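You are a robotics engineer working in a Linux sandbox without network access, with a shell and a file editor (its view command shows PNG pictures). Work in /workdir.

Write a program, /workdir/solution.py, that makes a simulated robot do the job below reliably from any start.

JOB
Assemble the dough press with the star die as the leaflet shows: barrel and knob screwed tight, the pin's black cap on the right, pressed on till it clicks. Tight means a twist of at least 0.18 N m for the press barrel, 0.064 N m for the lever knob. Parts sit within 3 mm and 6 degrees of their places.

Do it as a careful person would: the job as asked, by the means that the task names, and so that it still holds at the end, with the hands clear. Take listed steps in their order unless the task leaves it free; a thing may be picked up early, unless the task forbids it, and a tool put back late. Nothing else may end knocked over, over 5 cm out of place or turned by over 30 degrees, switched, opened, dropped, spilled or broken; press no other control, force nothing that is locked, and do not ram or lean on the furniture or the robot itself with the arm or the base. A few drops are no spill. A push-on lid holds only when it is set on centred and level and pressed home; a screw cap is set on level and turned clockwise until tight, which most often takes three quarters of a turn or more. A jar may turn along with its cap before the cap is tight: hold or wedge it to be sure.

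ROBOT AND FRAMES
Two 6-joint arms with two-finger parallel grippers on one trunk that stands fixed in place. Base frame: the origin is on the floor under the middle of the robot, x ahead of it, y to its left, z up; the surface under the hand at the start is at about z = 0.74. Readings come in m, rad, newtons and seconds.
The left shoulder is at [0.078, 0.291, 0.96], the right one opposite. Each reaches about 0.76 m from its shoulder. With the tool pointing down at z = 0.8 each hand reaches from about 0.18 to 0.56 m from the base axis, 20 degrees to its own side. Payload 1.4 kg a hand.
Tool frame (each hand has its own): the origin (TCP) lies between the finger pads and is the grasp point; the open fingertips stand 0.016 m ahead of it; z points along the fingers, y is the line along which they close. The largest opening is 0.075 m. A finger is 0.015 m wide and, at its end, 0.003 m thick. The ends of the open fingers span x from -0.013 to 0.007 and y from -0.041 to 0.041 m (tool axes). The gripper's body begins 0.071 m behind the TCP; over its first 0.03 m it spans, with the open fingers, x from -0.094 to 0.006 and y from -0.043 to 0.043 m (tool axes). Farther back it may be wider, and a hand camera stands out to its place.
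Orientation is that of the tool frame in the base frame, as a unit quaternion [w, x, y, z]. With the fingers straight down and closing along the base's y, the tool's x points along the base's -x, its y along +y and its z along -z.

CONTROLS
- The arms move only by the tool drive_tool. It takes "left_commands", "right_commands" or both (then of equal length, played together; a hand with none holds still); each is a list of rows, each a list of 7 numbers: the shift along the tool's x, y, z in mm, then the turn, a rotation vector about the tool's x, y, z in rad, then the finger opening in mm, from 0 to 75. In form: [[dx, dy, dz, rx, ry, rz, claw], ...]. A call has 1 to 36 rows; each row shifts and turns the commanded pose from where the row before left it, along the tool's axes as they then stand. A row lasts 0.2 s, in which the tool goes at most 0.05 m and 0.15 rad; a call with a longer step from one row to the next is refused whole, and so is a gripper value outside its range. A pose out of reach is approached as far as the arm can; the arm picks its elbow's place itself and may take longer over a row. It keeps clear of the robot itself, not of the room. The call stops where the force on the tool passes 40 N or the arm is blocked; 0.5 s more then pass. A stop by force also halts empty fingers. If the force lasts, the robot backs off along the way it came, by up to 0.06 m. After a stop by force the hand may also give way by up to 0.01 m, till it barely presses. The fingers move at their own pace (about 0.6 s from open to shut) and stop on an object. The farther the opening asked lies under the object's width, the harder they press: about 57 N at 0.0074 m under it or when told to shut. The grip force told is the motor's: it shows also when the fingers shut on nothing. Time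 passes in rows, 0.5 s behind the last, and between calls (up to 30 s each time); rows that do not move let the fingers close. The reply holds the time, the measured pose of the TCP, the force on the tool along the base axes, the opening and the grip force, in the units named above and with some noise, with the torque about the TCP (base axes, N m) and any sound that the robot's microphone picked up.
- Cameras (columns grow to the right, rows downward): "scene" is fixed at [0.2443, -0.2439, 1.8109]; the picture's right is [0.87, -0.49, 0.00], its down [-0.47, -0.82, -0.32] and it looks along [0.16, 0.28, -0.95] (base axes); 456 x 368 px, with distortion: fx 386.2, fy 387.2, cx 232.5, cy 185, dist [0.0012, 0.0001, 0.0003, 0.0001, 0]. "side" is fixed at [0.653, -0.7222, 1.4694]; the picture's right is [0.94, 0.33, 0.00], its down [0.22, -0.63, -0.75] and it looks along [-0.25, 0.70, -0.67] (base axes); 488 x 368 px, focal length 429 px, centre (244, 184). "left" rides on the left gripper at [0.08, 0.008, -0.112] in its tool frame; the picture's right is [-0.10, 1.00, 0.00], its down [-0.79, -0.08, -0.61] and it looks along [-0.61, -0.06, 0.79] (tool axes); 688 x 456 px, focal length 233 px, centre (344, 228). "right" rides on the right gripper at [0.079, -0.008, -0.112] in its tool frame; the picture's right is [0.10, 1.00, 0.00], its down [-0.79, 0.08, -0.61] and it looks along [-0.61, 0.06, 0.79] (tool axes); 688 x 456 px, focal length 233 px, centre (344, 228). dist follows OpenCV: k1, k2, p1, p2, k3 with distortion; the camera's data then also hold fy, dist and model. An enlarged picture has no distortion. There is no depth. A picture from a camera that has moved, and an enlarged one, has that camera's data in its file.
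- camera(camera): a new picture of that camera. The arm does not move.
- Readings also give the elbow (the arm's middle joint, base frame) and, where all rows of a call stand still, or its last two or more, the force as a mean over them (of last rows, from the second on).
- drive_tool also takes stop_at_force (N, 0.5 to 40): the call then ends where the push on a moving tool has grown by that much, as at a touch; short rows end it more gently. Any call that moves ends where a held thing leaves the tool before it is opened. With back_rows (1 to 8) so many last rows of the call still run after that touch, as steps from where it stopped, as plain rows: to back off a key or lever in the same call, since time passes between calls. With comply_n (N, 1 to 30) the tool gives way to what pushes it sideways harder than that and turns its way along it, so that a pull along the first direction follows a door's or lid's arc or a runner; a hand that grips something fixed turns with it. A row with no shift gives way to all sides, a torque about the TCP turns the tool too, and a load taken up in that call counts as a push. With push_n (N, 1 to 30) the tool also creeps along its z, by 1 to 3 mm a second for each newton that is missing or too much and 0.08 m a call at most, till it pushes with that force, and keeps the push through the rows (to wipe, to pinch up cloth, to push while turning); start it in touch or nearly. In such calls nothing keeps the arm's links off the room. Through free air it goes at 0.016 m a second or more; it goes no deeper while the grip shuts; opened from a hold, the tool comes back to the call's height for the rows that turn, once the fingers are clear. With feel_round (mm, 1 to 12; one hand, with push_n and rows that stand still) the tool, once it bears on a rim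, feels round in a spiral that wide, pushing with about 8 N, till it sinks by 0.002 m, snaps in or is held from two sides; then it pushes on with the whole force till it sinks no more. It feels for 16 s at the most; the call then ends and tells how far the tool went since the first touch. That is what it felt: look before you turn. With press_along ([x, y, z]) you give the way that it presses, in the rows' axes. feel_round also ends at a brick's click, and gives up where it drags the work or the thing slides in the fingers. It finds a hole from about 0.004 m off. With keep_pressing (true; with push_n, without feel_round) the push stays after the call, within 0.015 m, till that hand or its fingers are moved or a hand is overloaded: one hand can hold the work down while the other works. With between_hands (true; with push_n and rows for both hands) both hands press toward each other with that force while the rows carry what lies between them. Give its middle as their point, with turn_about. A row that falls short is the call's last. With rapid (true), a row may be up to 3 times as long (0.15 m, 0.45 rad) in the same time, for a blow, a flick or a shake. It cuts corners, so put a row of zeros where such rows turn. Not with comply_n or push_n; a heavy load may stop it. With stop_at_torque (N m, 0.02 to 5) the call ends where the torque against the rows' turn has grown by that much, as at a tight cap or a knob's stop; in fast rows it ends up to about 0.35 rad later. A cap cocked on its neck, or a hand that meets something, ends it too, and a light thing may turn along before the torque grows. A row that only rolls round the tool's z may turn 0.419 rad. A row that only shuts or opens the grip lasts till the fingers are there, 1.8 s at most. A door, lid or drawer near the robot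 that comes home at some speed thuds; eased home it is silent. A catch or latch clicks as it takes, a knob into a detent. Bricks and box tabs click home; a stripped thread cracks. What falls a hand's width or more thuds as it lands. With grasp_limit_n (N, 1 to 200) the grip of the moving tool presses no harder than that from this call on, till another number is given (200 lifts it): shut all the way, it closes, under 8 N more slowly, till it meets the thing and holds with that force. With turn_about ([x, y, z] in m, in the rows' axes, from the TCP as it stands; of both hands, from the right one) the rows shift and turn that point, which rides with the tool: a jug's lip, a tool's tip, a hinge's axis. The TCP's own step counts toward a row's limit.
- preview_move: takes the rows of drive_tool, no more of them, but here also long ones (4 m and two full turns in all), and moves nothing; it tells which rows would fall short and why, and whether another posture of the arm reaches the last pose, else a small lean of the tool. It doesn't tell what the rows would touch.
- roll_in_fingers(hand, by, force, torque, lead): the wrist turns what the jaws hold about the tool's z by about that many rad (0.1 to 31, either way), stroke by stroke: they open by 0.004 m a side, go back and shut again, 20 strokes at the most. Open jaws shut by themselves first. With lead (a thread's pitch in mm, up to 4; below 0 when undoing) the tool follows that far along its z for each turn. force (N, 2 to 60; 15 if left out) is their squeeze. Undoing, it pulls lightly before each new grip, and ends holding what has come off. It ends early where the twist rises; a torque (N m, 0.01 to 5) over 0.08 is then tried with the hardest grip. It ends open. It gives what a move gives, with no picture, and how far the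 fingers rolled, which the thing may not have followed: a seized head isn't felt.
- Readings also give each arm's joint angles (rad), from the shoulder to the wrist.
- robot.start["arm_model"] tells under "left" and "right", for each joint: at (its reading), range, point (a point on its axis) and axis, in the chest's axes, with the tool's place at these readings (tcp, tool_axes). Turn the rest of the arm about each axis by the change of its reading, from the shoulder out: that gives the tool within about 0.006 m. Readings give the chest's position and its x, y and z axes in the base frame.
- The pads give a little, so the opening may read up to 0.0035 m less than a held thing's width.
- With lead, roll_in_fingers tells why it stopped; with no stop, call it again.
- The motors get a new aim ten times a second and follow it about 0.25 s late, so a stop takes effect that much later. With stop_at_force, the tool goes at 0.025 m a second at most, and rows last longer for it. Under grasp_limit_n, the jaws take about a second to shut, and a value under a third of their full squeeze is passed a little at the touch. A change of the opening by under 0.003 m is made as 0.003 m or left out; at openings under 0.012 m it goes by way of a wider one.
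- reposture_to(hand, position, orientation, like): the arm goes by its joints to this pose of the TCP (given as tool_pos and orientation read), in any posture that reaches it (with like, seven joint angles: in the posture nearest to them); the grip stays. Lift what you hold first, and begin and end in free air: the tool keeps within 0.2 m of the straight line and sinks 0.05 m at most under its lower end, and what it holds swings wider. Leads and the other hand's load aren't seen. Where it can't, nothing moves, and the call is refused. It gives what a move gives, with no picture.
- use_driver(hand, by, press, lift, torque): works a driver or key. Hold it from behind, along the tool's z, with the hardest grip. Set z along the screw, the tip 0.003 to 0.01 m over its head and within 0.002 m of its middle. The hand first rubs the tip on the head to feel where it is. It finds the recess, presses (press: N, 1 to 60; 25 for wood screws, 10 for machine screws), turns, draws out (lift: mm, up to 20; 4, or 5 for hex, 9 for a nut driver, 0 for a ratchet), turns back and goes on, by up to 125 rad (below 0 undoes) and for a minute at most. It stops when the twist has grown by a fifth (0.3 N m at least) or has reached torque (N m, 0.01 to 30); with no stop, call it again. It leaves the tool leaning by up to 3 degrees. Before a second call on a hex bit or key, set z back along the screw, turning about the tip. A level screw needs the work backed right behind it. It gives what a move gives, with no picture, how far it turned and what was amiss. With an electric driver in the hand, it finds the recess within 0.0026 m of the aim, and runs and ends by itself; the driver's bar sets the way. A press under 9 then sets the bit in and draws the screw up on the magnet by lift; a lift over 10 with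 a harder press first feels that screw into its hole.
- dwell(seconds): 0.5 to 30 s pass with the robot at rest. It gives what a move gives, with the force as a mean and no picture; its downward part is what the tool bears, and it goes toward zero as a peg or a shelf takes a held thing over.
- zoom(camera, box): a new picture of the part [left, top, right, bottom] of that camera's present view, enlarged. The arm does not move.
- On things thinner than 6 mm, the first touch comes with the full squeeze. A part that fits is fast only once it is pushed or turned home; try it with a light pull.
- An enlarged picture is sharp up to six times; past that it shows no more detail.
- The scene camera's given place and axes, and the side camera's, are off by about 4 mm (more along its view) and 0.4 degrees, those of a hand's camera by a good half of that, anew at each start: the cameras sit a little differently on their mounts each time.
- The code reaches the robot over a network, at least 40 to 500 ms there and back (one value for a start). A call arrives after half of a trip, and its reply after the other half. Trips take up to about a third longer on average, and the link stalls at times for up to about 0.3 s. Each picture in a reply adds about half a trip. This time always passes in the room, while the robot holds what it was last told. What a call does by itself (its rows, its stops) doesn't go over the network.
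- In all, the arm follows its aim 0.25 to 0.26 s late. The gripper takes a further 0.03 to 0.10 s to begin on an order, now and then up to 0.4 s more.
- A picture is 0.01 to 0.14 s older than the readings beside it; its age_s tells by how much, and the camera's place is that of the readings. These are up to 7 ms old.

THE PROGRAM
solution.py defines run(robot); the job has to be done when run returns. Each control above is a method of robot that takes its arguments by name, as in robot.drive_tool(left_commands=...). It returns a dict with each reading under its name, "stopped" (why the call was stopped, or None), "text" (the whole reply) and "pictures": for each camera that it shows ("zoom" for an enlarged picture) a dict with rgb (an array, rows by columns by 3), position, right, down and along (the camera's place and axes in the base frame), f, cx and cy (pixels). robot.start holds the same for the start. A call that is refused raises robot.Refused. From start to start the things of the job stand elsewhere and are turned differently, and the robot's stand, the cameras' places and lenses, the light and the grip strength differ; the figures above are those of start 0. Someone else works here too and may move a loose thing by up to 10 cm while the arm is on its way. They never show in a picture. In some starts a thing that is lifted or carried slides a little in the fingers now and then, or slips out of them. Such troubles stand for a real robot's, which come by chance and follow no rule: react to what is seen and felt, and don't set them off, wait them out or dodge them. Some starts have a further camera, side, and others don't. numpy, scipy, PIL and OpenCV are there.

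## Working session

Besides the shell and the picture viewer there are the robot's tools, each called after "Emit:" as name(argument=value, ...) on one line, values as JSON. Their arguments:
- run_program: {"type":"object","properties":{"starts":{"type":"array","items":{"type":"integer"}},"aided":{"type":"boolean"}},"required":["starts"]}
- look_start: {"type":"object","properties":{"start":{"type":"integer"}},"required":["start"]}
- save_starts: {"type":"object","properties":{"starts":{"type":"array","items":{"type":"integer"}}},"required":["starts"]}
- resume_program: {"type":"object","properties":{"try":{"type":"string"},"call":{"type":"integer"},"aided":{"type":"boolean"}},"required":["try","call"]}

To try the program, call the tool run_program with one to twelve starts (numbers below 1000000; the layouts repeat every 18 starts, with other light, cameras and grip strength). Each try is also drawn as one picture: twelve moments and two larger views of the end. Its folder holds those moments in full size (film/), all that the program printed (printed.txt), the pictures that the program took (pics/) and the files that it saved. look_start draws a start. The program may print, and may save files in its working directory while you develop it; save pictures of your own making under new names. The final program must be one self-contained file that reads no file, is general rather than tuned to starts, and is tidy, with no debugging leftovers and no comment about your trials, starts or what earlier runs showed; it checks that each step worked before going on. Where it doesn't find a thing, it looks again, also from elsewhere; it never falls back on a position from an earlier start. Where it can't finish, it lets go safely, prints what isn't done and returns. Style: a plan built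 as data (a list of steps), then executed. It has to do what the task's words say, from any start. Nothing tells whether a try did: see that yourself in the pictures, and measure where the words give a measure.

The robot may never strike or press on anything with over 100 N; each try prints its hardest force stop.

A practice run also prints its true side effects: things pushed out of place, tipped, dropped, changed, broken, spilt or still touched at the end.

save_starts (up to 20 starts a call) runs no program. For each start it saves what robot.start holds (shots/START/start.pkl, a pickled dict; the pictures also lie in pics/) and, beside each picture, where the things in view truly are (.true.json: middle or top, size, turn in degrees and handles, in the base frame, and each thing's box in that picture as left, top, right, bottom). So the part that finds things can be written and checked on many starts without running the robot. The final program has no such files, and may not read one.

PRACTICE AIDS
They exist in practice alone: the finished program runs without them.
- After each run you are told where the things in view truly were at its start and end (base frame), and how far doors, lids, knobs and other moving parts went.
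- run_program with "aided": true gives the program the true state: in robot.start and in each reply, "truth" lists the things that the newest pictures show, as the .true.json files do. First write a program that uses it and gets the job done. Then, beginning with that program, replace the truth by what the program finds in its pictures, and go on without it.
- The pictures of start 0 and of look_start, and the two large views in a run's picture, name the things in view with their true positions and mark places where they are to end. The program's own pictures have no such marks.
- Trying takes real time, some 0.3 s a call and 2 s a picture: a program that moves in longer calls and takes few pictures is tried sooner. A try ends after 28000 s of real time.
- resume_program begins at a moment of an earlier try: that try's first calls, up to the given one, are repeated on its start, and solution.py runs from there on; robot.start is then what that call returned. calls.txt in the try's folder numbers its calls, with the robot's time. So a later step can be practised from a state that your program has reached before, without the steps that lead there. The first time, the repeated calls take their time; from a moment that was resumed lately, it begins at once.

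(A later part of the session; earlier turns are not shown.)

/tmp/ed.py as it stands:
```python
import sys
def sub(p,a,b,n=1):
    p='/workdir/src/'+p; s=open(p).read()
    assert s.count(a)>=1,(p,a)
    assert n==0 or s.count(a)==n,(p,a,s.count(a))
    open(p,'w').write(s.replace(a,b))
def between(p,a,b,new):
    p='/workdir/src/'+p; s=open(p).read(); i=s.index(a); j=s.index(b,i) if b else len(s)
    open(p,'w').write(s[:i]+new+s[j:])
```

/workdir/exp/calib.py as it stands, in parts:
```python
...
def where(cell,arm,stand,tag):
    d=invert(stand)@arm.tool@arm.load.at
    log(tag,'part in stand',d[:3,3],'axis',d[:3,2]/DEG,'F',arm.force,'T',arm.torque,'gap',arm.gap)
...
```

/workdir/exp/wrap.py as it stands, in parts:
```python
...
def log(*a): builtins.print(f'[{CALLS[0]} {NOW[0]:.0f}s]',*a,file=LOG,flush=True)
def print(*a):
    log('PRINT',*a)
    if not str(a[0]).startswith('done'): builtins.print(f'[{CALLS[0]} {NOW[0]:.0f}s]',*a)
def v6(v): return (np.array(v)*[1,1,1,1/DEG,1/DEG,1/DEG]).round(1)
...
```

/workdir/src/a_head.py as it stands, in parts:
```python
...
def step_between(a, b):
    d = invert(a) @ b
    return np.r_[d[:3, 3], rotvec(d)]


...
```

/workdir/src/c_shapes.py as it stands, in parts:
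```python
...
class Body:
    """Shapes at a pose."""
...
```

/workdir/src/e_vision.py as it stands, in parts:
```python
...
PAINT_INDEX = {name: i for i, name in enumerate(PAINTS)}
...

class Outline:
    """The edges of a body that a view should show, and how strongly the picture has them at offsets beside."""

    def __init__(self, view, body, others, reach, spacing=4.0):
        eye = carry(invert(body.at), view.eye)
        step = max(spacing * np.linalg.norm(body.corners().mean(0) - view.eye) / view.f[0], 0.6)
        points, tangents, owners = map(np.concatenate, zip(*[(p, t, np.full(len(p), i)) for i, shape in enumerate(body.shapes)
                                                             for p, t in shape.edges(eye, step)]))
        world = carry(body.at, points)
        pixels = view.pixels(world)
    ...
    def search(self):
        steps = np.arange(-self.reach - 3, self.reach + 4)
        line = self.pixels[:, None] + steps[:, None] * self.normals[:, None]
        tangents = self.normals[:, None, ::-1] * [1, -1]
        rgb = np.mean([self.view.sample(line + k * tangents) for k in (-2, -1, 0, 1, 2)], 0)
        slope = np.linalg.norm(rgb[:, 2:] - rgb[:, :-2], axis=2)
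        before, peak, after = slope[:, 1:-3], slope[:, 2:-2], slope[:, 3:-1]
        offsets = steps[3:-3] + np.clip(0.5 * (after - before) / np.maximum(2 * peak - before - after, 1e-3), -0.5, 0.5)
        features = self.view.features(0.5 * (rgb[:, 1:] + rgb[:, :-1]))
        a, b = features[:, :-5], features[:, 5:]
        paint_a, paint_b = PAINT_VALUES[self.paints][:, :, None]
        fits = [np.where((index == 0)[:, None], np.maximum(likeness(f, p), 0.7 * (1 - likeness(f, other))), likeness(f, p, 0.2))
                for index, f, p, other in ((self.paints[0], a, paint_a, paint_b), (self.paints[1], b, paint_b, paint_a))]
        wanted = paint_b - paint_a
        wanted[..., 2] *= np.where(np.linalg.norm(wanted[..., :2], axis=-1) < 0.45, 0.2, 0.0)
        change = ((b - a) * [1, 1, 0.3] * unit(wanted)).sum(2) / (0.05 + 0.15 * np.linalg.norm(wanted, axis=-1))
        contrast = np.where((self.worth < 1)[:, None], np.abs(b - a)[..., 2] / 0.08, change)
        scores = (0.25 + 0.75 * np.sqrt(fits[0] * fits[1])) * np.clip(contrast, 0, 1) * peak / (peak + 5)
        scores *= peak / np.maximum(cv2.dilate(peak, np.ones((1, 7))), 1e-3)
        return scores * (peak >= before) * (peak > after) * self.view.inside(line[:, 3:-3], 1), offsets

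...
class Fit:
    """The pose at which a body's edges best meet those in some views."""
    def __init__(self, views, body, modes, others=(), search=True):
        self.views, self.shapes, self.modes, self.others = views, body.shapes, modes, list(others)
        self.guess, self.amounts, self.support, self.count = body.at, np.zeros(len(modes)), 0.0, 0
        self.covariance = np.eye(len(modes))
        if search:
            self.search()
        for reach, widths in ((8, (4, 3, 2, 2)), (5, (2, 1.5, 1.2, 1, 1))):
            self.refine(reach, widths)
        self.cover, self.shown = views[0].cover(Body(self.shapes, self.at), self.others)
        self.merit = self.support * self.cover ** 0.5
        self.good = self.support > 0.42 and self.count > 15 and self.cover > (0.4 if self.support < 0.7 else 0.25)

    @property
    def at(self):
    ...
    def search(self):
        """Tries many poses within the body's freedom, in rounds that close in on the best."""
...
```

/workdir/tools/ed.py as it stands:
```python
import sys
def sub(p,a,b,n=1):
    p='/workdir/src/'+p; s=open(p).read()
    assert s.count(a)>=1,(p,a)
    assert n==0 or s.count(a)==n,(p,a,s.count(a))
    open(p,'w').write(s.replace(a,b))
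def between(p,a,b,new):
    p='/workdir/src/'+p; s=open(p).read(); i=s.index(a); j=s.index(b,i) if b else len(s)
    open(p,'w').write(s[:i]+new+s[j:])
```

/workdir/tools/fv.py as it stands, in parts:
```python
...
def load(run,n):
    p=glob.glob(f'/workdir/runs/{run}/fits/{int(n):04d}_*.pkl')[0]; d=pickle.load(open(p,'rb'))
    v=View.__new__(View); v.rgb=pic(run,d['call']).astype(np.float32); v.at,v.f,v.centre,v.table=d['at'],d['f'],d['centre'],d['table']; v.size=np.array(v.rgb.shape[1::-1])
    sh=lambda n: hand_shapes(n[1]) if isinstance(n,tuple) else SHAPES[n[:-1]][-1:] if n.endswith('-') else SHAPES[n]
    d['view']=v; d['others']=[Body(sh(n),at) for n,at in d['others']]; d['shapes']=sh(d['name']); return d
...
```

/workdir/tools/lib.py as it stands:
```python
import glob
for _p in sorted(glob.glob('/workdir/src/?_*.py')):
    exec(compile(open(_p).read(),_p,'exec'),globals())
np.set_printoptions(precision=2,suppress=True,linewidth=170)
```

```bash
cd /workdir; grep -E "fit [0-9]+_pin" runs/030_start2/log.txt | sed -E 's/ +/ /g; s/\[ /[/g; s/ sd \[[^]]*\]//' | cut -c1-130 | awk 'NR<14 || NR>44'; tail -5 runs/030_start2/log.txt | cut -c1-200; for s in 0 7; do grep -E "left n. claw 0 .*gap 0.0" runs/030_start$s/moves.txt | awk '$1>400 && $1<440' | cut -c1-100; done; cat tools/bp.py
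```

```text
[5 7s] fit 0003_pin- ok sup 0.90 cov 0.88 n 86 f 2149 moved [-0.2 2.4 0. 0. 0. 0. ] locate
[6 7s] fit 0004_pin BAD sup 0.06 cov 0.16 n 122 f 2126 moved [0.4 1.2 3.2 3.2 0. -0.4] locate
[6 7s] fit 0005_pin BAD sup 0.15 cov 0.08 n 119 f 2126 moved [0.7 -6.7 5.8 -5. -0. 0.6] locate
[6 7s] fit 0006_pin BAD sup 0.05 cov 0.12 n 127 f 2126 moved [-0.1 0.9 -0.7 0.5 0. -0.1] locate
[6 7s] fit 0007_pin BAD sup 0.14 cov 0.12 n 122 f 2126 moved [0.8 0.8 6. 0.8 0. -0.1] locate
[6 7s] fit 0008_pin- BAD sup 0.22 cov 0.21 n 80 f 2126 moved [2.1 -7.8 0. 0. 0. -0. ] locate
[7 7s] fit 0009_pin BAD sup 0.14 cov 0.59 n 140 f 2126 moved [-1.1 -1. -8.4 -2.7 -0. 0.4] locate
[347 674s] fit 0128_pin- ok sup 0.89 cov 0.85 n 187 f 699 moved [-1.8 2.1 -1.1 0. -0. 0.1] sight
[353 685s] fit 0129_pin- ok sup 0.78 cov 0.78 n 186 f 697 moved [1.8 -2.8 -0.8 0. 0. -0. ] sight
[358 693s] fit 0130_pin- ok sup 0.74 cov 0.63 n 181 f 699 moved [-0.2 0.3 -0.8 -0. 0. -0. ] sight
[360 696s] fit 0131_pin- ok sup 0.78 cov 0.83 n 190 f 697 moved [-0.4 -0.7 0.5 0. -0. -0. ] sight
[363 702s] fit 0132_pin ok sup 0.55 cov 0.69 n 274 f 629 moved [-2.8 0.8 -0. 1.2 2.2 -0. ] see_load
[364 702s] fit 0133_pin ok sup 0.56 cov 0.70 n 210 f 492 moved [-3. 0.8 -0. 1.2 2.5 -0. ] see_load
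[443 852s] fit 0174_pin BAD sup 0.85 cov 0.20 n 38 f 477 moved [-4.5 0.1 -0.5 -0. 3.5 0. ] see_load
[463 896s] fit 0177_pin ok sup 0.46 cov 0.62 n 245 f 603 moved [-1.3 -0.1 0.1 0. 1.1 -0. ] see_load
[464 896s] fit 0178_pin ok sup 0.47 cov 0.62 n 210 f 474 moved [2.3 -0.2 -1.1 -0.2 -3.8 0. ] see_load
[469 906s] fit 0180_pin ok sup 0.44 cov 0.59 n 243 f 600 moved [-0.2 -0. -0. -0. 0.1 -0. ] see_load
[470 906s] fit 0181_pin ok sup 0.45 cov 0.60 n 192 f 472 moved [0.1 -0. 0.1 0. 0. -0. ] see_load
[473 911s] fit 0183_pin ok sup 0.47 cov 0.59 n 200 f 600 moved [0. 0.1 0. 0. 0. 0. ] see_load
[474 911s] fit 0184_pin ok sup 0.48 cov 0.60 n 158 f 472 moved [0.2 0. 0.3 0. 0.3 -0. ] see_load
[478 921s] fit 0186_pin ok sup 0.55 cov 0.58 n 193 f 600 moved [-1.9 -0.1 0. -0.1 1.6 -0. ] see_load
[479 921s] fit 0187_pin ok sup 0.52 cov 0.59 n 152 f 473 moved [-1.8 -0.1 0.4 -0.1 2.1 -0. ] see_load
[482 926s] fit 0189_pin ok sup 0.58 cov 0.55 n 171 f 600 moved [-0.2 -0.1 0.1 -0.1 0.3 0. ] see_load
[483 926s] fit 0190_pin ok sup 0.60 cov 0.56 n 133 f 472 moved [0. 0.1 0.4 0.1 0.5 0. ] see_load
[486 931s] fit 0192_pin ok sup 0.68 cov 0.52 n 146 f 604 moved [-0.1 0.1 -0. 0.1 0.1 0. ] see_load
[489 936s] fit 0194_pin ok sup 0.76 cov 0.46 n 132 f 604 moved [0.1 -0.1 0.1 -0.1 -0.1 -0. ] see_load
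[493 944s] fit 0196_pin ok sup 0.85 cov 0.40 n 121 f 605 moved [-1.5 0.1 -0. 0. 1.1 0. ] see_load
[497 954s] fit 0198_pin BAD sup 0.75 cov 0.21 n 100 f 605 moved [-0.6 -0.1 0.1 -0.1 0.6 -0. ] see_load
[498 954s] fit 0199_pin BAD sup 0.78 cov 0.23 n 76 f 472 moved [-0.6 0. 0.5 0. 1. 0. ] see_load
[516 989s] fit 0202_pin ok sup 0.50 cov 0.62 n 247 f 604 moved [-0.9 -0.2 -0. -0. 0.8 -0. ] see_load
[517 989s] fit 0203_pin ok sup 0.50 cov 0.62 n 202 f 473 moved [1.7 -0.3 -1.2 -0.1 -3. -0. ] see_load
[520 997s] fit 0205_pin ok sup 0.45 cov 0.60 n 246 f 604 moved [-0. 0. 0. 0. 0.1 0. ] see_load
[521 997s] fit 0206_pin ok sup 0.46 cov 0.61 n 189 f 472 moved [0.3 0. 0.2 0. -0. 0. ] see_load
[524 1002s] fit 0208_pin ok sup 0.52 cov 0.60 n 200 f 604 moved [-0.3 0.1 0. 0.1 0.3 -0. ] see_load
[525 1002s] fit 0209_pin ok sup 0.48 cov 0.56 n 153 f 472 moved [-0.2 0.1 0.4 0.1 0.7 0. ] see_load
[529 1012s] fit 0211_pin ok sup 0.59 cov 0.57 n 189 f 605 moved [-2.4 0.1 -0.1 0. 1.8 0. ] see_load
[530 1012s] fit 0212_pin ok sup 0.61 cov 0.58 n 143 f 472 moved [-2.3 0. 0.3 -0. 2.2 0. ] see_load
[533 1017s] fit 0214_pin ok sup 0.68 cov 0.53 n 158 f 604 moved [-0.3 -0. 0. -0.1 0.3 0. ] see_load
[536 1021s] fit 0216_pin ok sup 0.72 cov 0.49 n 142 f 607 moved [-0.2 0. 0.1 0. 0.2 -0. ] see_load
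[539 1026s] fit 0218_pin ok sup 0.82 cov 0.37 n 117 f 607 moved [0.3 -0.1 0.1 -0.1 -0.2 -0. ] see_load
[543 1035s] fit 0220_pin ok sup 0.78 cov 0.26 n 102 f 610 moved [-0.9 0. 0.1 -0. 0.7 0. ] see_load
[547 1044s] fit 0222_pin BAD sup 0.77 cov 0.21 n 66 f 611 moved [-0.4 0.1 0.1 0. 0.4 0. ] see_load
[548 1044s] fit 0223_pin BAD sup 0.75 cov 0.14 n 49 f 474 moved [-0.2 0. 0.3 -0. 0.4 0. ] see_load
[565 1081s] fit 0226_pin ok sup 0.48 cov 0.62 n 240 f 607 moved [-1.2 0. -0.1 0. 1. 0. ] see_load
[566 1081s] fit 0227_pin ok sup 0.52 cov 0.63 n 199 f 474 moved [1.5 0. -1.2 0. -2.6 -0. ] see_load
[571 1093s] fit 0229_pin ok sup 0.47 cov 0.58 n 232 f 611 moved [-0.2 0.1 -0.1 0.1 0.1 -0. ] see_load
[572 1093s] fit 0230_pin ok sup 0.46 cov 0.63 n 176 f 474 moved [0.3 0. 0.1 0. -0.2 -0. ] see_load
[575 1098s] fit 0232_pin ok sup 0.49 cov 0.61 n 181 f 612 moved [-0.2 -0.1 -0. -0.1 0.2 0. ] see_load
[576 1098s] fit 0233_pin ok sup 0.49 cov 0.59 n 138 f 474 moved [0.1 0.1 0.3 0.1 0.3 -0. ] see_load
[580 1108s] fit 0235_pin ok sup 0.63 cov 0.59 n 165 f 612 moved [-1.3 0. -0.1 0. 1. 0. ] see_load
[583 1112s] fit 0237_pin ok sup 0.72 cov 0.52 n 136 f 611 moved [-0.2 0.1 0.1 0.1 0.2 0. ] see_load
[586 1117s] fit 0239_pin ok sup 0.75 cov 0.28 n 94 f 617 moved [0.3 -0.1 0.1 -0.1 -0.2 -0. ] see_load
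[590 1126s] fit 0241_pin ok sup 0.71 cov 0.28 n 69 f 617 moved [-0.8 0. 0.3 -0. 0.8 0. ] see_load
[594 1135s] fit 0243_pin BAD sup 0.77 cov 0.18 n 49 f 619 moved [-0.3 -0. 0.1 -0. 0.3 0. ] see_load
[595 1135s] fit 0244_pin BAD sup 0.72 cov 0.25 n 37 f 479 moved [-0.8 0. 0.2 -0. 0.9 0. ] see_load
[612 1173s] fit 0247_pin ok sup 0.66 cov 0.67 n 238 f 617 moved [-1.5 0.1 -0.2 0.1 1.2 0. ] see_load
[616 1183s] fit 0249_pin ok sup 0.88 cov 0.65 n 202 f 625 moved [0.1 0. -0.1 0. -0.1 0. ] see_load
[619 1188s] fit 0251_pin ok sup 0.89 cov 0.64 n 181 f 621 moved [-0. -0. -0. -0. -0. -0.] see_load
[623 1197s] fit 0253_pin ok sup 0.86 cov 0.59 n 166 f 621 moved [-0.8 0.1 -0.1 0. 0.7 0. ] see_load
[626 1201s] fit 0255_pin ok sup 0.83 cov 0.52 n 135 f 625 moved [-0.1 0. 0.1 0. 0.2 -0. ] see_load
[629 1205s] fit 0257_pin ok sup 0.76 cov 0.30 n 95 f 629 moved [0. -0.2 0.1 -0.2 0. -0. ] see_load
[633 1214s] fit 0259_pin ok sup 0.73 cov 0.30 n 68 f 629 moved [-0.4 -0. 0.1 -0. 0.4 0. ] see_load
[636 1218s] fit 0261_pin ok sup 0.97 cov 0.33 n 30 f 631 moved [0. 0. 0. 0. -0. 0.] see_load
[639 1222s] fit 0263_pin ok sup 0.94 cov 0.28 n 30 f 631 moved [-0. 0. 0. 0. 0. 0.] see_load
[643 1229s] fit 0265_pin BAD sup 0.94 cov 0.22 n 30 f 629 moved [-0. -0. 0. -0. 0. -0.] see_load
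[644 1229s] fit 0266_pin BAD sup 0.89 cov 0.20 n 22 f 484 moved [-0.2 -0.1 0.2 -0. 0.3 -0. ] see_load
[652 1251s] fit 0267_pin ok sup 0.82 cov 0.59 n 246 f 632 moved [-1.1 0.2 -0.2 0.1 0.8 0. ] see_load
[659 1265s] fit 0268_pin ok sup 0.63 cov 0.76 n 241 f 579 moved [0.5 -0.3 0.7 0. 0. -0. ] sight
[649 1241s]  plan_haul  pin -> <pin left hold 14 mark 0.46 rest [377. 297. 744.]> 
[652 1251s]      fit 0267_pin ok  sup 0.82 cov 0.59 n 246 f 632 moved [-1.1  0.2 -0.2  0.1  0.8  0. ] sd [0.6 0.1 0.3 0.1 0.4 0.7] see_load
[659 1265s]      fit 0268_pin ok  sup 0.63 cov 0.76 n 241 f 579 moved [ 0.5 -0.3  0.7  0.   0.  -0. ] sd [0.4 0.2 0.3 0.2 0.2 0.2] sight
[659 1265s]  put_down  <pin left hold 14 mark 0.46 rest [377. 297. 744.]> -> None 
[660 1269s] PRINT not done: push the pin in from the left; press the cap on from the right till it clicks; set the knob on the stud; screw the knob tight; centre the lever; push the pin's head home; s
415 {} left n8 claw 0 pos [549.2 129.  930.5] F [-1.8 -0.1  1.4] T [-0.01  0.   -0.03] gap 0.0 grip 
416 {} left n4 claw 0 pos [548.9 130.5 937.7] F [-1.1 -0.5  0.3] T [ 0.04 -0.03  0.  ] gap 0.0 grip 
417 {} left n3 claw 0 pos [548.6 128.4 933.3] F [-0.3  0.6  1. ] T [0.01 0.01 0.  ] gap 0.0 grip 43.
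418 {} left n3 claw 0 pos [549.1 130.5 932.9] F [-0.2  0.1 -1. ] T [-0.03 -0.02  0.02] gap 0.0 grip 
419 {} left n9 claw 0 pos [549.4 122.5 934.1] F [-0.9  2.   0.1] T [ 0.    0.02 -0.03] gap 0.0 grip 
420 {} left n5 claw 0 pos [550.4 122.4 934.2] F [ 0.   1.1 -0.4] T [ 0.02  0.04 -0.01] gap 0.0 grip 
421 {} left n3 claw 0 pos [551.5 124.8 934.2] F [0.1 0.8 0. ] T [-0.02  0.03  0.02] gap 0.0 grip 43.
433 {} left n3 claw 0 pos [551.2 123.6 934.5] F [ 0.6  2.8 -0.7] T [0.   0.03 0.03] gap 0.0 grip 43.
434 {} left n3 claw 0 pos [550.8 122.4 934.9] F [0.8 6.  0.1] T [0.   0.02 0.06] gap 0.0 grip 43.7 r
435 {} left n3 claw 0 pos [550.4 120.9 934.6] F [ 0.9  8.  -0.5] T [ 0.01 -0.05  0.08] gap 0.0 grip 
436 {} left n3 claw 0 pos [549.7 119.4 935.4] F [-1. 10. -1.] T [-0.01 -0.03  0.09] gap 0.0 grip 44.
437 {} left n6 claw 0 pos [553.5 126.2 935. ] F [ 0.9 -0.4 -0.4] T [ 0.    0.03 -0.04] gap 0.0 grip 
403 {} left n4 claw 0 pos [536.4 133.6 930.7] F [ 2.1  0.  -0.1] T [-0.06  0.04  0.01] gap 0.0 grip 
405 {} left n7 claw 0 pos [534.8 119.5 930.5] F [1.1 1.1 0. ] T [-0.03  0.03 -0.03] gap 0.0 grip 40.
406 {} left n8 claw 0 pos [533.3 107.9 929.5] F [ 1.8  0.4 -0.4] T [-0.02  0.02 -0.01] gap 0.0 grip 
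407 {} left n3 claw 0 pos [533.7 108.6 931.4] F [-1.9  0.  -0.3] T [0.03 0.   0.04] gap 0.0 grip 40.
408 {} left n3 claw 0 pos [535.7 108.8 933.5] F [ 0.3  0.1 -0.2] T [-0.01  0.03 -0.01] gap 0.0 grip 
417 {} left n3 claw 0 pos [535.  109.1 933.8] F [0.4 3.6 0.3] T [0.05 0.01 0.01] gap 0.0 grip 41.0 r
418 {} left n3 claw 0 pos [535.3 108.  934.3] F [ 1.5  6.2 -0.6] T [ 0.01 -0.05 -0.03] gap 0.0 grip 
419 {} left n3 claw 0 pos [534.9 106.8 934.2] F [ 4.2  7.9 -0.2] T [ 0.03  0.   -0.02] gap 0.0 grip 
420 {} left n3 claw 0 pos [532.5 105.9 931.7] F [ 2.4 11.9 -0.4] T [ 0.09 -0.01  0.05] gap 0.0 grip 
421 {} left n6 claw 0 pos [535.8 111.1 933.5] F [-1.5 -1.1 -0.4] T [-0.06 -0.01  0.02] gap 0.0 grip 
424 {} left n3 claw 0 pos [539.3 133.2 935.4] F [-2.6 -0.6  0.9] T [0.03 0.01 0.01] gap 0.0 grip 41.
# helpers for offline work
from lib import *
import json,pickle
from PIL import Image
def loadpic(p):
    j=json.load(open(p.replace('.png','.json'))); j['rgb']=np.array(Image.open(p).convert('RGB')); return j
def truthT(t):
    T=turn(EZ,t['yaw']*DEG); T[:3,3]=np.array(t['centre'])*1000; T[2,3]=740; return T
def truth_of(s):
    st=pickle.load(open(f'/workdir/shots/{s}/start.pkl','rb'))
    T={}
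    for f in glob.glob(f'/workdir/shots/{s}/pics/*.true.json'):
        for t in json.load(open(f))['things']: T[t['name']]=t
    return T
def campose(p): return pose(Rotation.from_matrix(np.array([p['right'],p['down'],p['along']]).T).as_matrix(),np.array(p['position'])*1000)
def draw(view,bodies,others=(),scale=2,crop=None,marks=True):
    im=cv2.resize(view.rgb,None,fx=scale,fy=scale,interpolation=cv2.INTER_CUBIC).clip(0,255).astype(np.uint8)
    for b in bodies:
        o=Outline(view,b,[x for x in list(bodies)+list(others) if x is not b],4,3.0)
        if not len(o.points): continue
        g,m=o.nearest(np.zeros(len(o.points)),1.5)
        for p,mm,w in zip(o.pixels,m,o.worth):
            c=((0,255,0) if w==1 else (0,255,255)) if mm>0.25 else (255,0,255)
            cv2.circle(im,tuple(np.rint(((p+.5)*scale-.5)*16).astype(int)),14,c,-1,cv2.LINE_AA,4)
    if crop is not None:
        P=np.concatenate([view.pixels(b.corners()) for b in bodies]); lo=np.maximum(P.min(0)-crop,0)*scale; hi=np.minimum(P.max(0)+crop,view.size)*scale
        im=im[int(lo[1]):int(hi[1]),int(lo[0]):int(hi[0])]
    return im
def sheet(ims,cols,out='/workdir/view/a.png',cell=None):
    ims=[i for i in ims if i.size]
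    if cell: ims=[cv2.resize(i,None,fx=min(cell[0]/i.shape[1],cell[1]/i.shape[0]),fy=min(cell[0]/i.shape[1],cell[1]/i.shape[0]),interpolation=cv2.INTER_AREA) for i in ims]
    w=max(i.shape[1] for i in ims);h=max(i.shape[0] for i in ims);rows=(len(ims)+cols-1)//cols
    M=np.zeros((h*rows,w*cols,3),np.uint8)
    for k,i in enumerate(ims): M[(k//cols)*h:(k//cols)*h+i.shape[0],(k%cols)*w:(k%cols)*w+i.shape[1]]=i
    Image.fromarray(M).save(out)
def read_pose(r,h):
    w,x,y,z=r[h+'_orientation']
    return pose(Rotation.from_quat([x,y,z,w]).as_matrix(),np.array(r[h+'_tool_pos'])*1000)
def v6(v): return np.array(v)*[1,1,1,1/DEG,1/DEG,1/DEG]
def raw_points(shapes,eye,step):
    return np.concatenate([e[0] for s in shapes for e in s.edges(eye,step)])
def fit_dims(make,dims,free,items,rounds=((10,5),(8,3),(6,2),(5,1.5),(4,1.2),(4,1)),prior=3.0):
    """items: dicts with view, at, modes, others"""
    d=dict(dims)
    for reach,width in rounds:
        H=np.eye(len(free))/prior**2; b=np.array([(dims[k]-d[k])/prior**2 for k in free]); sup=[]
        for it in items:
            v=it['view']; sh=make(d)
            f=Fit([v],Body(sh,it['at']),it['modes'],it['others'],search=False); it['at']=f.at; sup.append(f.support)
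            body=Body(sh,f.at); o=Outline(v,body,it['others'],reach)
            if len(o.points)<10: continue
            eye=carry(invert(f.at),v.eye); step=max(4*np.linalg.norm(body.corners().mean(0)-v.eye)/v.f[0],0.8)
            P0=raw_points(sh,eye,step)
            from scipy.spatial import cKDTree
            idx=cKDTree(P0).query(o.points)[1]
            J=[]
            for k in free:
                for eps in (1e-4,-1e-4):
                    P1=raw_points(make({**d,k:d[k]+eps}),eye,step)
                    if P1.shape==P0.shape and np.abs(P1-P0).max()<0.01: break
                else: P1=P0
                J.append(((v.pixels(carry(f.at,P1[idx]))-o.pixels)*o.normals).sum(1)/eps)
            J=np.array(J).T; R=o.rates(f.at,it['modes']); g,m=o.nearest(np.zeros(len(idx)),width); w=m*o.worth/(width*1.5)**2
            Hrr=np.linalg.inv(R.T@(R*w[:,None])+np.eye(R.shape[1])*0.1); Hjr=J.T@(R*w[:,None])
            H+=J.T@(J*w[:,None])-Hjr@Hrr@Hjr.T; b+=J.T@(w*g)-Hjr@Hrr@(R.T@(w*g))
        x=np.linalg.solve(H,b)
        for k,dx in zip(free,x): d[k]+=dx*1.3
        print(round(np.mean(sup),3),{k:round(float(d[k]),2) for k in free})
    print('sd',dict(zip(free,np.sqrt(np.diag(np.linalg.inv(H))).round(2).tolist())))
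    return d
def loadfit(p):
    d=pickle.load(open(p,'rb')); v=View.__new__(View); v.rgb=d['rgb'].astype(np.float32); v.at,v.f,v.centre,v.table=d['at'],d['f'],d['centre'],d['table']; v.size=np.array(v.rgb.shape[1::-1])
    d['view']=v; d['others']=[Body(hand_shapes(n[1]) if isinstance(n,tuple) else SHAPES[n],at) for n,at in d['others']]; d['path']=p
    return d
```

```bash
cd /workdir/tools; python3 fv.py 030_start2 3 0.7 132 177 178 183 186 194 223 249 268
```

```text
(no output)
```

View /workdir/view/a.png

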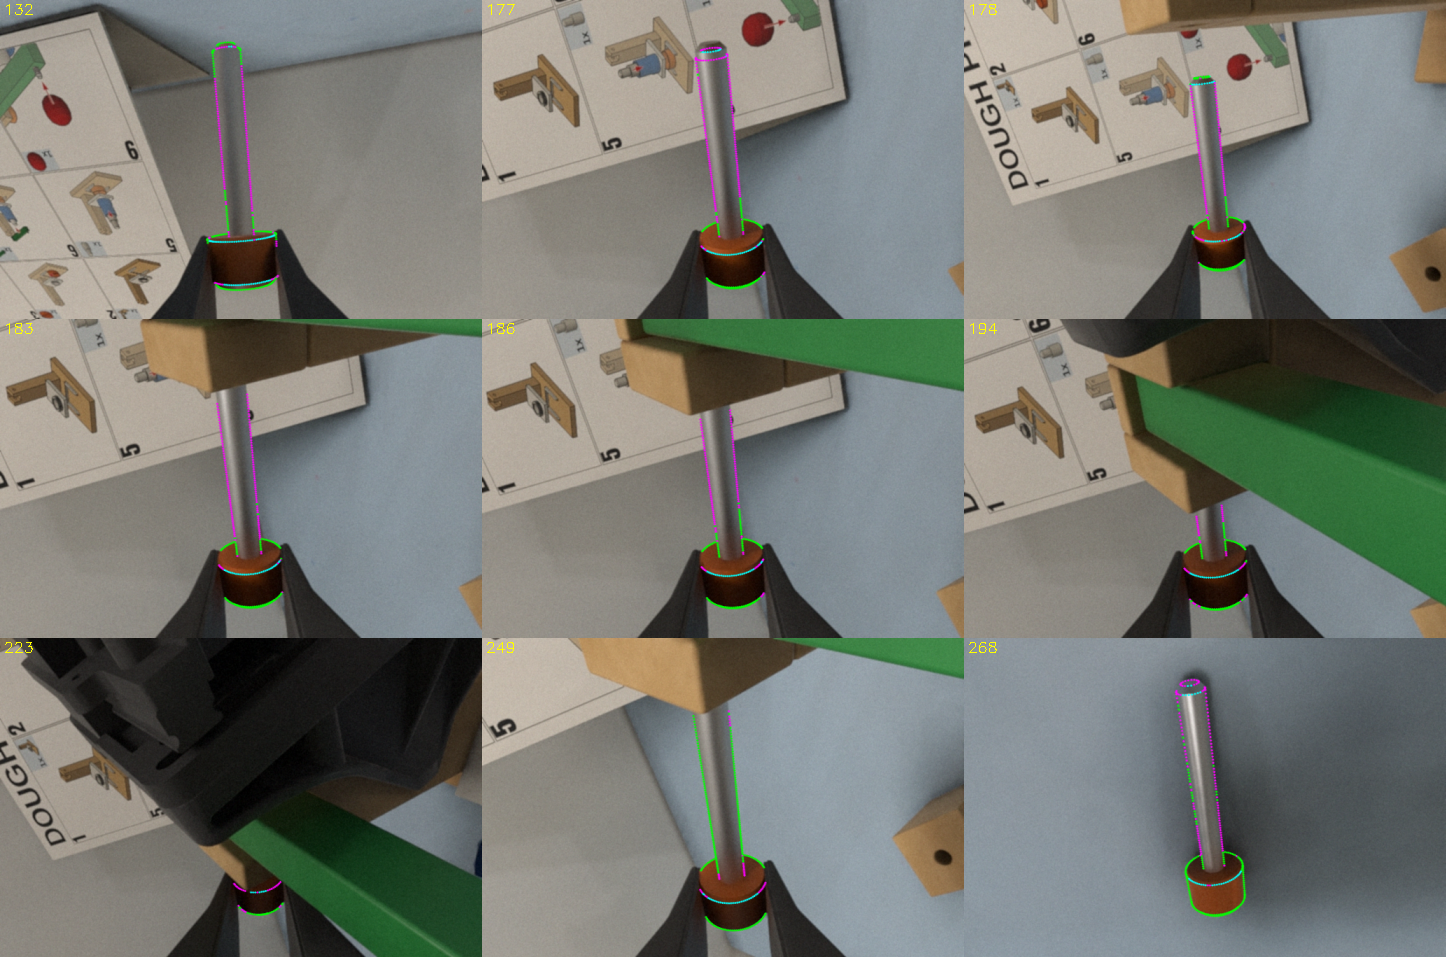

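```bash
cd /workdir/tools; grep -E "fit [0-9]+_piston.*(see_load|see_mounted|sight)" ../runs/030_start{0,2,5,7}/log.txt | sed -E 's/ +/ /g; s/\[ /[/g; s/ sd \[[^]]*\]//; s/..\/runs\///' | cut -c1-130; cat lib.py
```

```text
030_start0/log.txt:[269 443s] fit 0096_piston ok sup 0.66 cov 0.86 n 308 f 540 moved [1.2 1.5 -1.8 -0.4 0.1 0.2] sight
030_start0/log.txt:[274 450s] fit 0097_piston ok sup 0.44 cov 0.85 n 335 f 499 moved [0.1 -0.6 -1.1 -0.1 0. 0.1] sight
030_start0/log.txt:[277 455s] fit 0098_piston BAD sup 0.35 cov 0.87 n 369 f 581 moved [-0.5 1.7 -0.6 -0.2 -0.2 0. ] see_load
030_start0/log.txt:[278 455s] fit 0099_piston BAD sup 0.36 cov 0.87 n 301 f 470 moved [-0.5 1.7 -0.5 -0. -0.3 0. ] see_load
030_start0/log.txt:[286 468s] fit 0101_piston ok sup 0.60 cov 0.92 n 369 f 584 moved [-0.8 1.8 -0.3 -0.3 0.1 0. ] see_load
030_start0/log.txt:[291 473s] fit 0103_piston ok sup 0.59 cov 0.92 n 369 f 585 moved [-0.3 0.1 0.2 -0. 0.1 0. ] see_load
030_start0/log.txt:[292 473s] fit 0104_piston ok sup 0.58 cov 0.92 n 299 f 473 moved [-0.2 0. 0.1 -0.1 0.2 0. ] see_load
030_start0/log.txt:[299 486s] fit 0106_piston ok sup 0.92 cov 0.83 n 187 f 699 moved [0.8 0.6 0.7 -0.5 0.1 -0. ] see_mounted
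030_start2/log.txt:[228 459s] fit 0086_piston ok sup 0.85 cov 0.86 n 315 f 557 moved [0.7 -2.2 -2.7 -0.4 0.1 0.1] sight
030_start2/log.txt:[234 470s] fit 0087_piston ok sup 0.60 cov 0.84 n 344 f 518 moved [-0.1 -1.3 -1.8 -0.2 -0. 0.1] sight
030_start2/log.txt:[237 476s] fit 0088_piston ok sup 0.52 cov 0.84 n 366 f 610 moved [0.5 0.4 -1.1 -0.4 -0.1 0. ] see_load
030_start2/log.txt:[238 476s] fit 0089_piston ok sup 0.52 cov 0.85 n 292 f 490 moved [0.5 0.5 -1.1 -0.3 0. 0. ] see_load
030_start2/log.txt:[242 485s] fit 0091_piston ok sup 0.64 cov 0.92 n 371 f 617 moved [-0.5 0.2 0.2 0.2 0.2 0. ] see_load
030_start2/log.txt:[248 495s] fit 0093_piston ok sup 0.62 cov 0.91 n 368 f 614 moved [-0.2 0.1 0.2 -0. 0.1 0. ] see_load
030_start2/log.txt:[252 500s] fit 0095_piston ok sup 0.64 cov 0.91 n 367 f 614 moved [-0.2 0.1 0.2 0.1 -0. -0. ] see_load
030_start2/log.txt:[259 515s] fit 0097_piston ok sup 0.92 cov 0.87 n 178 f 694 moved [-0.5 0.5 0.1 -0.3 -0.5 0. ] see_mounted
030_start5/log.txt:[228 384s] fit 0086_piston ok sup 0.97 cov 0.80 n 349 f 699 moved [-0.3 1.3 -0.7 -0. 0.1 0. ] sight
030_start5/log.txt:[231 388s] fit 0087_piston ok sup 0.96 cov 0.78 n 351 f 607 moved [-0.6 0.1 -0.5 0.1 0.2 0.1] sight
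030_start5/log.txt:[234 392s] fit 0088_piston ok sup 0.87 cov 0.79 n 330 f 703 moved [-0.2 -0.1 -1.1 0.3 0.2 -0. ] see_load
030_start5/log.txt:[237 395s] fit 0090_piston ok sup 0.80 cov 0.82 n 335 f 712 moved [-0.1 -0. -0.1 0. 0.1 -0. ] see_load
030_start5/log.txt:[241 400s] fit 0092_piston ok sup 0.76 cov 0.82 n 335 f 712 moved [0.1 -0. -0.1 0. 0. -0. ] see_load
030_start5/log.txt:[248 412s] fit 0094_piston ok sup 0.87 cov 0.80 n 168 f 699 moved [0.4 -0.2 -0.3 -0.3 0.4 -0. ] see_mounted
030_start7/log.txt:[232 323s] fit 0100_piston ok sup 0.96 cov 0.89 n 289 f 536 moved [-3.7 -2.5 0.7 -0. 0.2 -0. ] sight
030_start7/log.txt:[238 331s] fit 0101_piston ok sup 0.89 cov 0.88 n 352 f 551 moved [0.3 0.9 1.4 -0. 0.3 0.1] sight
030_start7/log.txt:[241 335s] fit 0102_piston ok sup 0.84 cov 0.87 n 355 f 629 moved [-0.2 -0.1 1.4 0.3 0. -0. ] see_load
030_start7/log.txt:[244 338s] fit 0104_piston ok sup 0.70 cov 0.88 n 352 f 629 moved [-0.3 0.4 0.3 -0.1 -0.2 -0. ] see_load
030_start7/log.txt:[249 343s] fit 0106_piston ok sup 0.71 cov 0.89 n 353 f 625 moved [-0.1 0. 0. -0. 0. 0. ] see_load
030_start7/log.txt:[285 402s] fit 0119_piston ok sup 0.68 cov 0.85 n 159 f 699 moved [-0.2 -0. 0.2 -0.2 -0.2 0. ] see_mounted
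import glob
for _p in sorted(glob.glob('/workdir/src/?_*.py')):
    exec(compile(open(_p).read(),_p,'exec'),globals())
np.set_printoptions(precision=2,suppress=True,linewidth=170)
```

```bash
cd /workdir/tools; python3 fv.py 030_start0 3 0.7 96 97 98 101 030_start2 87 88
```

```text
(no output)
```

View /workdir/view/a.png

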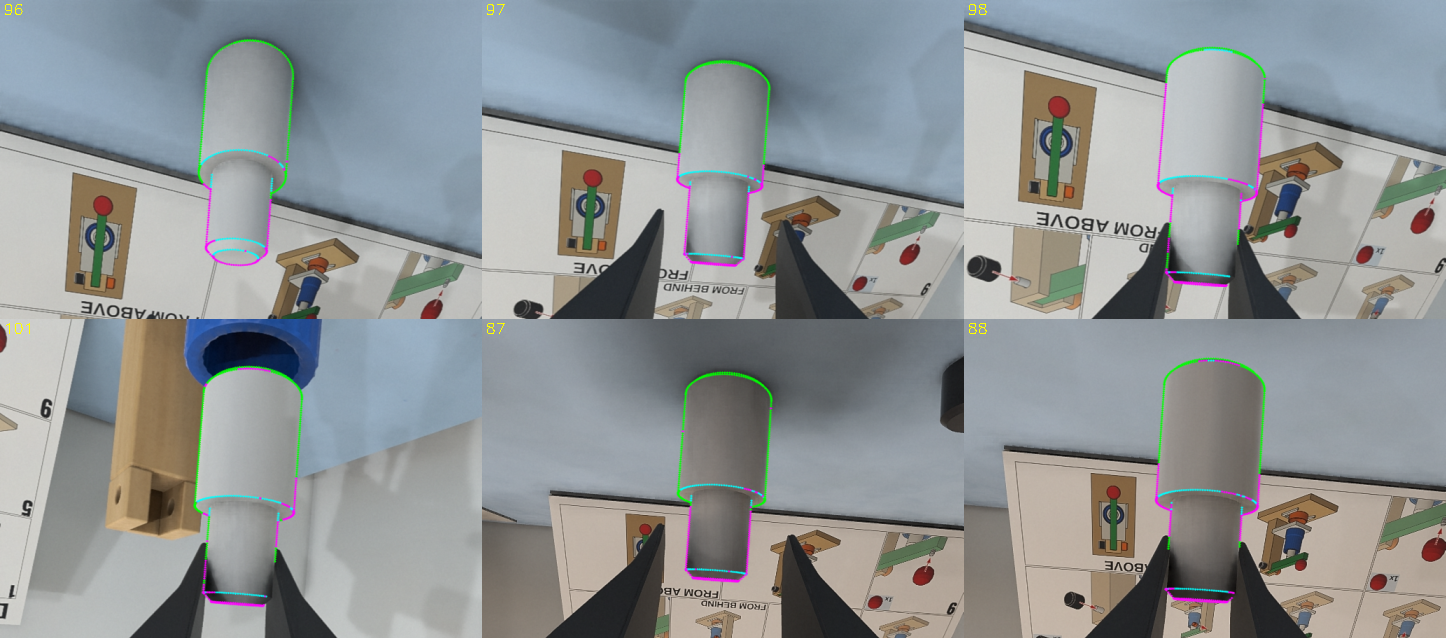

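```bash
cd /workdir/tools; cat > /tmp/e1.py <<'EOF'
from ed import *
sub('e_vision.py','''        contrast = np.where((self.worth < 1)[:, None], np.abs(b - a)[..., 2] / 0.08, change)
''','''        for own, beyond, inner, outer in ((*self.paints, a, b), (*self.paints[::-1], b, a)):
            change = np.maximum(change, colourless_contrast(own, inner, outer) * (beyond == 0)[:, None])
        contrast = np.where((self.worth < 1)[:, None], np.abs(b - a)[..., 2] / 0.08, change)
''')
sub('e_vision.py','''class Outline:
''','''def colourless_contrast(paints, inner, outer):
    """Before a wall or the leaflet, white parts stand out by their brightness alone, and steel by its dark rim."""
    lighter = (outer - inner)[..., 2] / 0.12
    contrast = np.abs(lighter) * (paints == PAINT_INDEX["white"])[:, None] + lighter * (paints == PAINT_INDEX["steel"])[:, None]
    return contrast * np.clip((outer[..., 0] - outer[..., 1] - 0.08) / 0.1, 0, 1)


class Outline:
''')
sub('e_vision.py','''        self.good = self.support > 0.42 and self.count > 15 and self.cover > (0.4 if self.support < 0.7 else 0.25)
''','''        self.good = self.support > 0.42 and self.count > 15 and self.cover > (0.4 if self.support < 0.7 else 0.25)
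        self.likely = self.good or self.count > 15 and (self.support > 0.65 or self.support > 0.3 and self.cover > 0.6)
''')
EOF
PYTHONPATH=. python3 /tmp/e1.py
cat > rf.py <<'EOF'
# refit saved fits: rf.py run name [stride]
from fv import *
import re
run,name=sys.argv[1:3]; stride=int(sys.argv[3]) if len(sys.argv)>3 else 1
lines=[l for l in open(f'/workdir/runs/{run}/log.txt') if re.search(r'fit \d+_'+name+' ',l)][::stride]
for l in lines:
    n=int(re.search(r'fit (\d+)_',l).group(1)); d=load(run,n)
    f=Fit([d['view']],Body(d['shapes'],d['guess']),d['modes'],d['others'])
    print(n,re.search(r'(ok |BAD) sup \S+ cov \S+',l).group(0),'->',int(f.good),f'{f.support:.2f} {f.cover:.2f}',v6(step_between(d['result'],f.at)).round(1),l.split()[-1])
EOF
export OMP_NUM_THREADS=1; python3 rf.py 030_start0 piston; python3 rf.py 030_start2 pin 3; python3 rf.py 030_start0 stand 12
```

```text
14 BAD sup 0.28 cov 0.91 -> 0 0.37 0.91 [ 0.   0.1  0.1  0.3  0.  -0. ] locate
15 ok  sup 0.96 cov 0.84 -> 1 0.96 0.84 [0. 0. 0. 0. 0. 0.] locate
16 BAD sup 0.27 cov 0.90 -> 0 0.33 0.90 [ 0.   0.   0.1  0.1  0.  -0. ] locate
17 BAD sup 0.17 cov 0.87 -> 0 0.30 0.87 [-1.2 -0.9  0.   0.   0.  -0. ] locate
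18 BAD sup 0.22 cov 0.59 -> 0 0.23 0.59 [ 0.  -0.4  0.  -0.9 -0.   0. ] locate
19 BAD sup 0.20 cov 0.58 -> 0 0.24 0.57 [ 0.  -0.4  0.2 -0.7  0.   0. ] locate
96 ok  sup 0.66 cov 0.86 -> 1 0.88 0.86 [ 0.  0. -0. -0.  0.  0.] sight
97 ok  sup 0.44 cov 0.85 -> 1 0.92 0.85 [ 0.2  0.  -0.2 -0.3  0.2  0.1] sight
98 BAD sup 0.35 cov 0.87 -> 1 0.80 0.88 [ 0.2  0.  -0.3 -0.3  0.8  0. ] see_load
99 BAD sup 0.36 cov 0.87 -> 1 0.81 0.88 [ 0.2  0.  -0.4 -0.4  0.9  0. ] see_load
101 ok  sup 0.60 cov 0.92 -> 1 0.87 0.92 [-0.   0.  -0.1 -0.   0.6 -0. ] see_load
103 ok  sup 0.59 cov 0.92 -> 1 0.83 0.92 [ 0.   0.  -0.1 -0.   0.6 -0. ] see_load
104 ok  sup 0.58 cov 0.92 -> 1 0.83 0.92 [-0.   0.  -0.1 -0.   0.5 -0. ] see_load
106 ok  sup 0.92 cov 0.83 -> 1 0.92 0.83 [0. 0. 0. 0. 0. 0.] see_mounted
4 BAD sup 0.06 cov 0.16 -> 0 0.06 0.15 [ 0.3 -1.3  2.6 -2.  -0.   0.3] locate
7 BAD sup 0.14 cov 0.12 -> 0 0.17 0.12 [ 0.   3.6  0.3  2.   0.  -0.3] locate
133 ok  sup 0.56 cov 0.70 -> 1 0.78 0.70 [0. 0. 0. 0. 0. 0.] see_load
136 BAD sup 0.24 cov 0.49 -> 0 0.27 0.50 [ 0.1 -5.7  0.7 -5.1 -0.   0.7] locate
140 BAD sup 0.36 cov 0.54 -> 0 0.36 0.54 [ 0. -0.  0. -0. -0.  0.] locate
144 BAD sup 0.31 cov 0.56 -> 0 0.32 0.55 [ 0.2 -0.   0.3 -0.   0.   0. ] sight
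147 BAD sup 0.27 cov 0.50 -> 0 0.27 0.50 [0. 0. 0. 0. 0. 0.] locate
151 BAD sup 0.28 cov 0.49 -> 0 0.27 0.49 [ 0.  -0.   0.  -0.1 -0.   0. ] locate
155 ok  sup 0.76 cov 0.58 -> 1 0.76 0.58 [-0. -0.  0.  0.  0. -0.] see_load
161 ok  sup 0.64 cov 0.64 -> 1 0.76 0.64 [ 0.2 -0.  -0.  -0.  -0.2  0. ] see_load
167 ok  sup 0.83 cov 0.59 -> 1 0.84 0.59 [ 0. -0.  0. -0.  0.  0.] see_load
173 BAD sup 0.77 cov 0.16 -> 0 0.77 0.16 [0. 0. 0. 0. 0. 0.] see_load
178 ok  sup 0.47 cov 0.62 -> 1 0.67 0.62 [-3.3  0.1  1.4  0.2  4.8 -0. ] see_load
183 ok  sup 0.47 cov 0.59 -> 1 0.58 0.59 [ 0.1 -0.   0.  -0.  -0.  -0. ] see_load
187 ok  sup 0.52 cov 0.59 -> 1 0.62 0.59 [-0.1  0.1 -0.   0.1  0.   0. ] see_load
192 ok  sup 0.68 cov 0.52 -> 1 0.68 0.52 [ 0. -0.  0. -0.  0. -0.] see_load
198 BAD sup 0.75 cov 0.21 -> 0 0.75 0.21 [0. 0. 0. 0. 0. 0.] see_load
203 ok  sup 0.50 cov 0.62 -> 1 0.69 0.62 [-0.9  0.1 -0.2  0.   0.7  0. ] see_load
208 ok  sup 0.52 cov 0.60 -> 1 0.58 0.60 [ 0.1  0.   0.   0.  -0.  -0. ] see_load
212 ok  sup 0.61 cov 0.58 -> 1 0.61 0.58 [ 0.  0.  0.  0. -0. -0.] see_load
218 ok  sup 0.82 cov 0.37 -> 1 0.83 0.37 [ 0.  0.  0.  0. -0.  0.] see_load
223 BAD sup 0.75 cov 0.14 -> 0 0.75 0.14 [0. 0. 0. 0. 0. 0.] see_load
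229 ok  sup 0.47 cov 0.58 -> 1 0.50 0.58 [ 0.  0. -0.  0. -0. -0.] see_load
233 ok  sup 0.49 cov 0.59 -> 1 0.54 0.60 [ 0.  -0.1  0.  -0.1  0.  -0. ] see_load
239 ok  sup 0.75 cov 0.28 -> 1 0.75 0.28 [ 0. -0. -0.  0. -0. -0.] see_load
244 BAD sup 0.72 cov 0.25 -> 0 0.72 0.25 [0. 0. 0. 0. 0. 0.] see_load
251 ok  sup 0.89 cov 0.64 -> 1 0.90 0.64 [ 0. -0. -0. -0. -0.  0.] see_load
257 ok  sup 0.76 cov 0.30 -> 1 0.76 0.30 [0. 0. 0. 0. 0. 0.] see_load
263 ok  sup 0.94 cov 0.28 -> 1 0.94 0.28 [0. 0. 0. 0. 0. 0.] see_load
267 ok  sup 0.82 cov 0.59 -> 1 0.82 0.59 [-0.  0. -0.  0.  0. -0.] see_load
1 ok  sup 0.92 cov 0.94 -> 1 0.92 0.94 [0. 0. 0. 0. 0. 0.] locate
48 ok  sup 0.94 cov 0.96 -> 1 0.94 0.96 [ 0.  0.  0. -0.  0.  0.] sight
84 ok  sup 0.97 cov 0.93 -> 1 0.97 0.93 [0. 0. 0. 0. 0. 0.] sight
117 ok  sup 0.98 cov 0.79 -> 1 0.98 0.79 [0. 0. 0. 0. 0. 0.] sight
143 ok  sup 0.95 cov 0.93 -> 1 0.95 0.93 [0. 0. 0. 0. 0. 0.] sight
172 ok  sup 0.94 cov 0.93 -> 1 0.94 0.93 [0. 0. 0. 0. 0. 0.] sight
208 ok  sup 0.97 cov 0.93 -> 1 0.97 0.93 [0. 0. 0. 0. 0. 0.] sight
243 ok  sup 0.94 cov 0.94 -> 1 0.94 0.94 [0. 0. 0. 0. 0. 0.] sight
```

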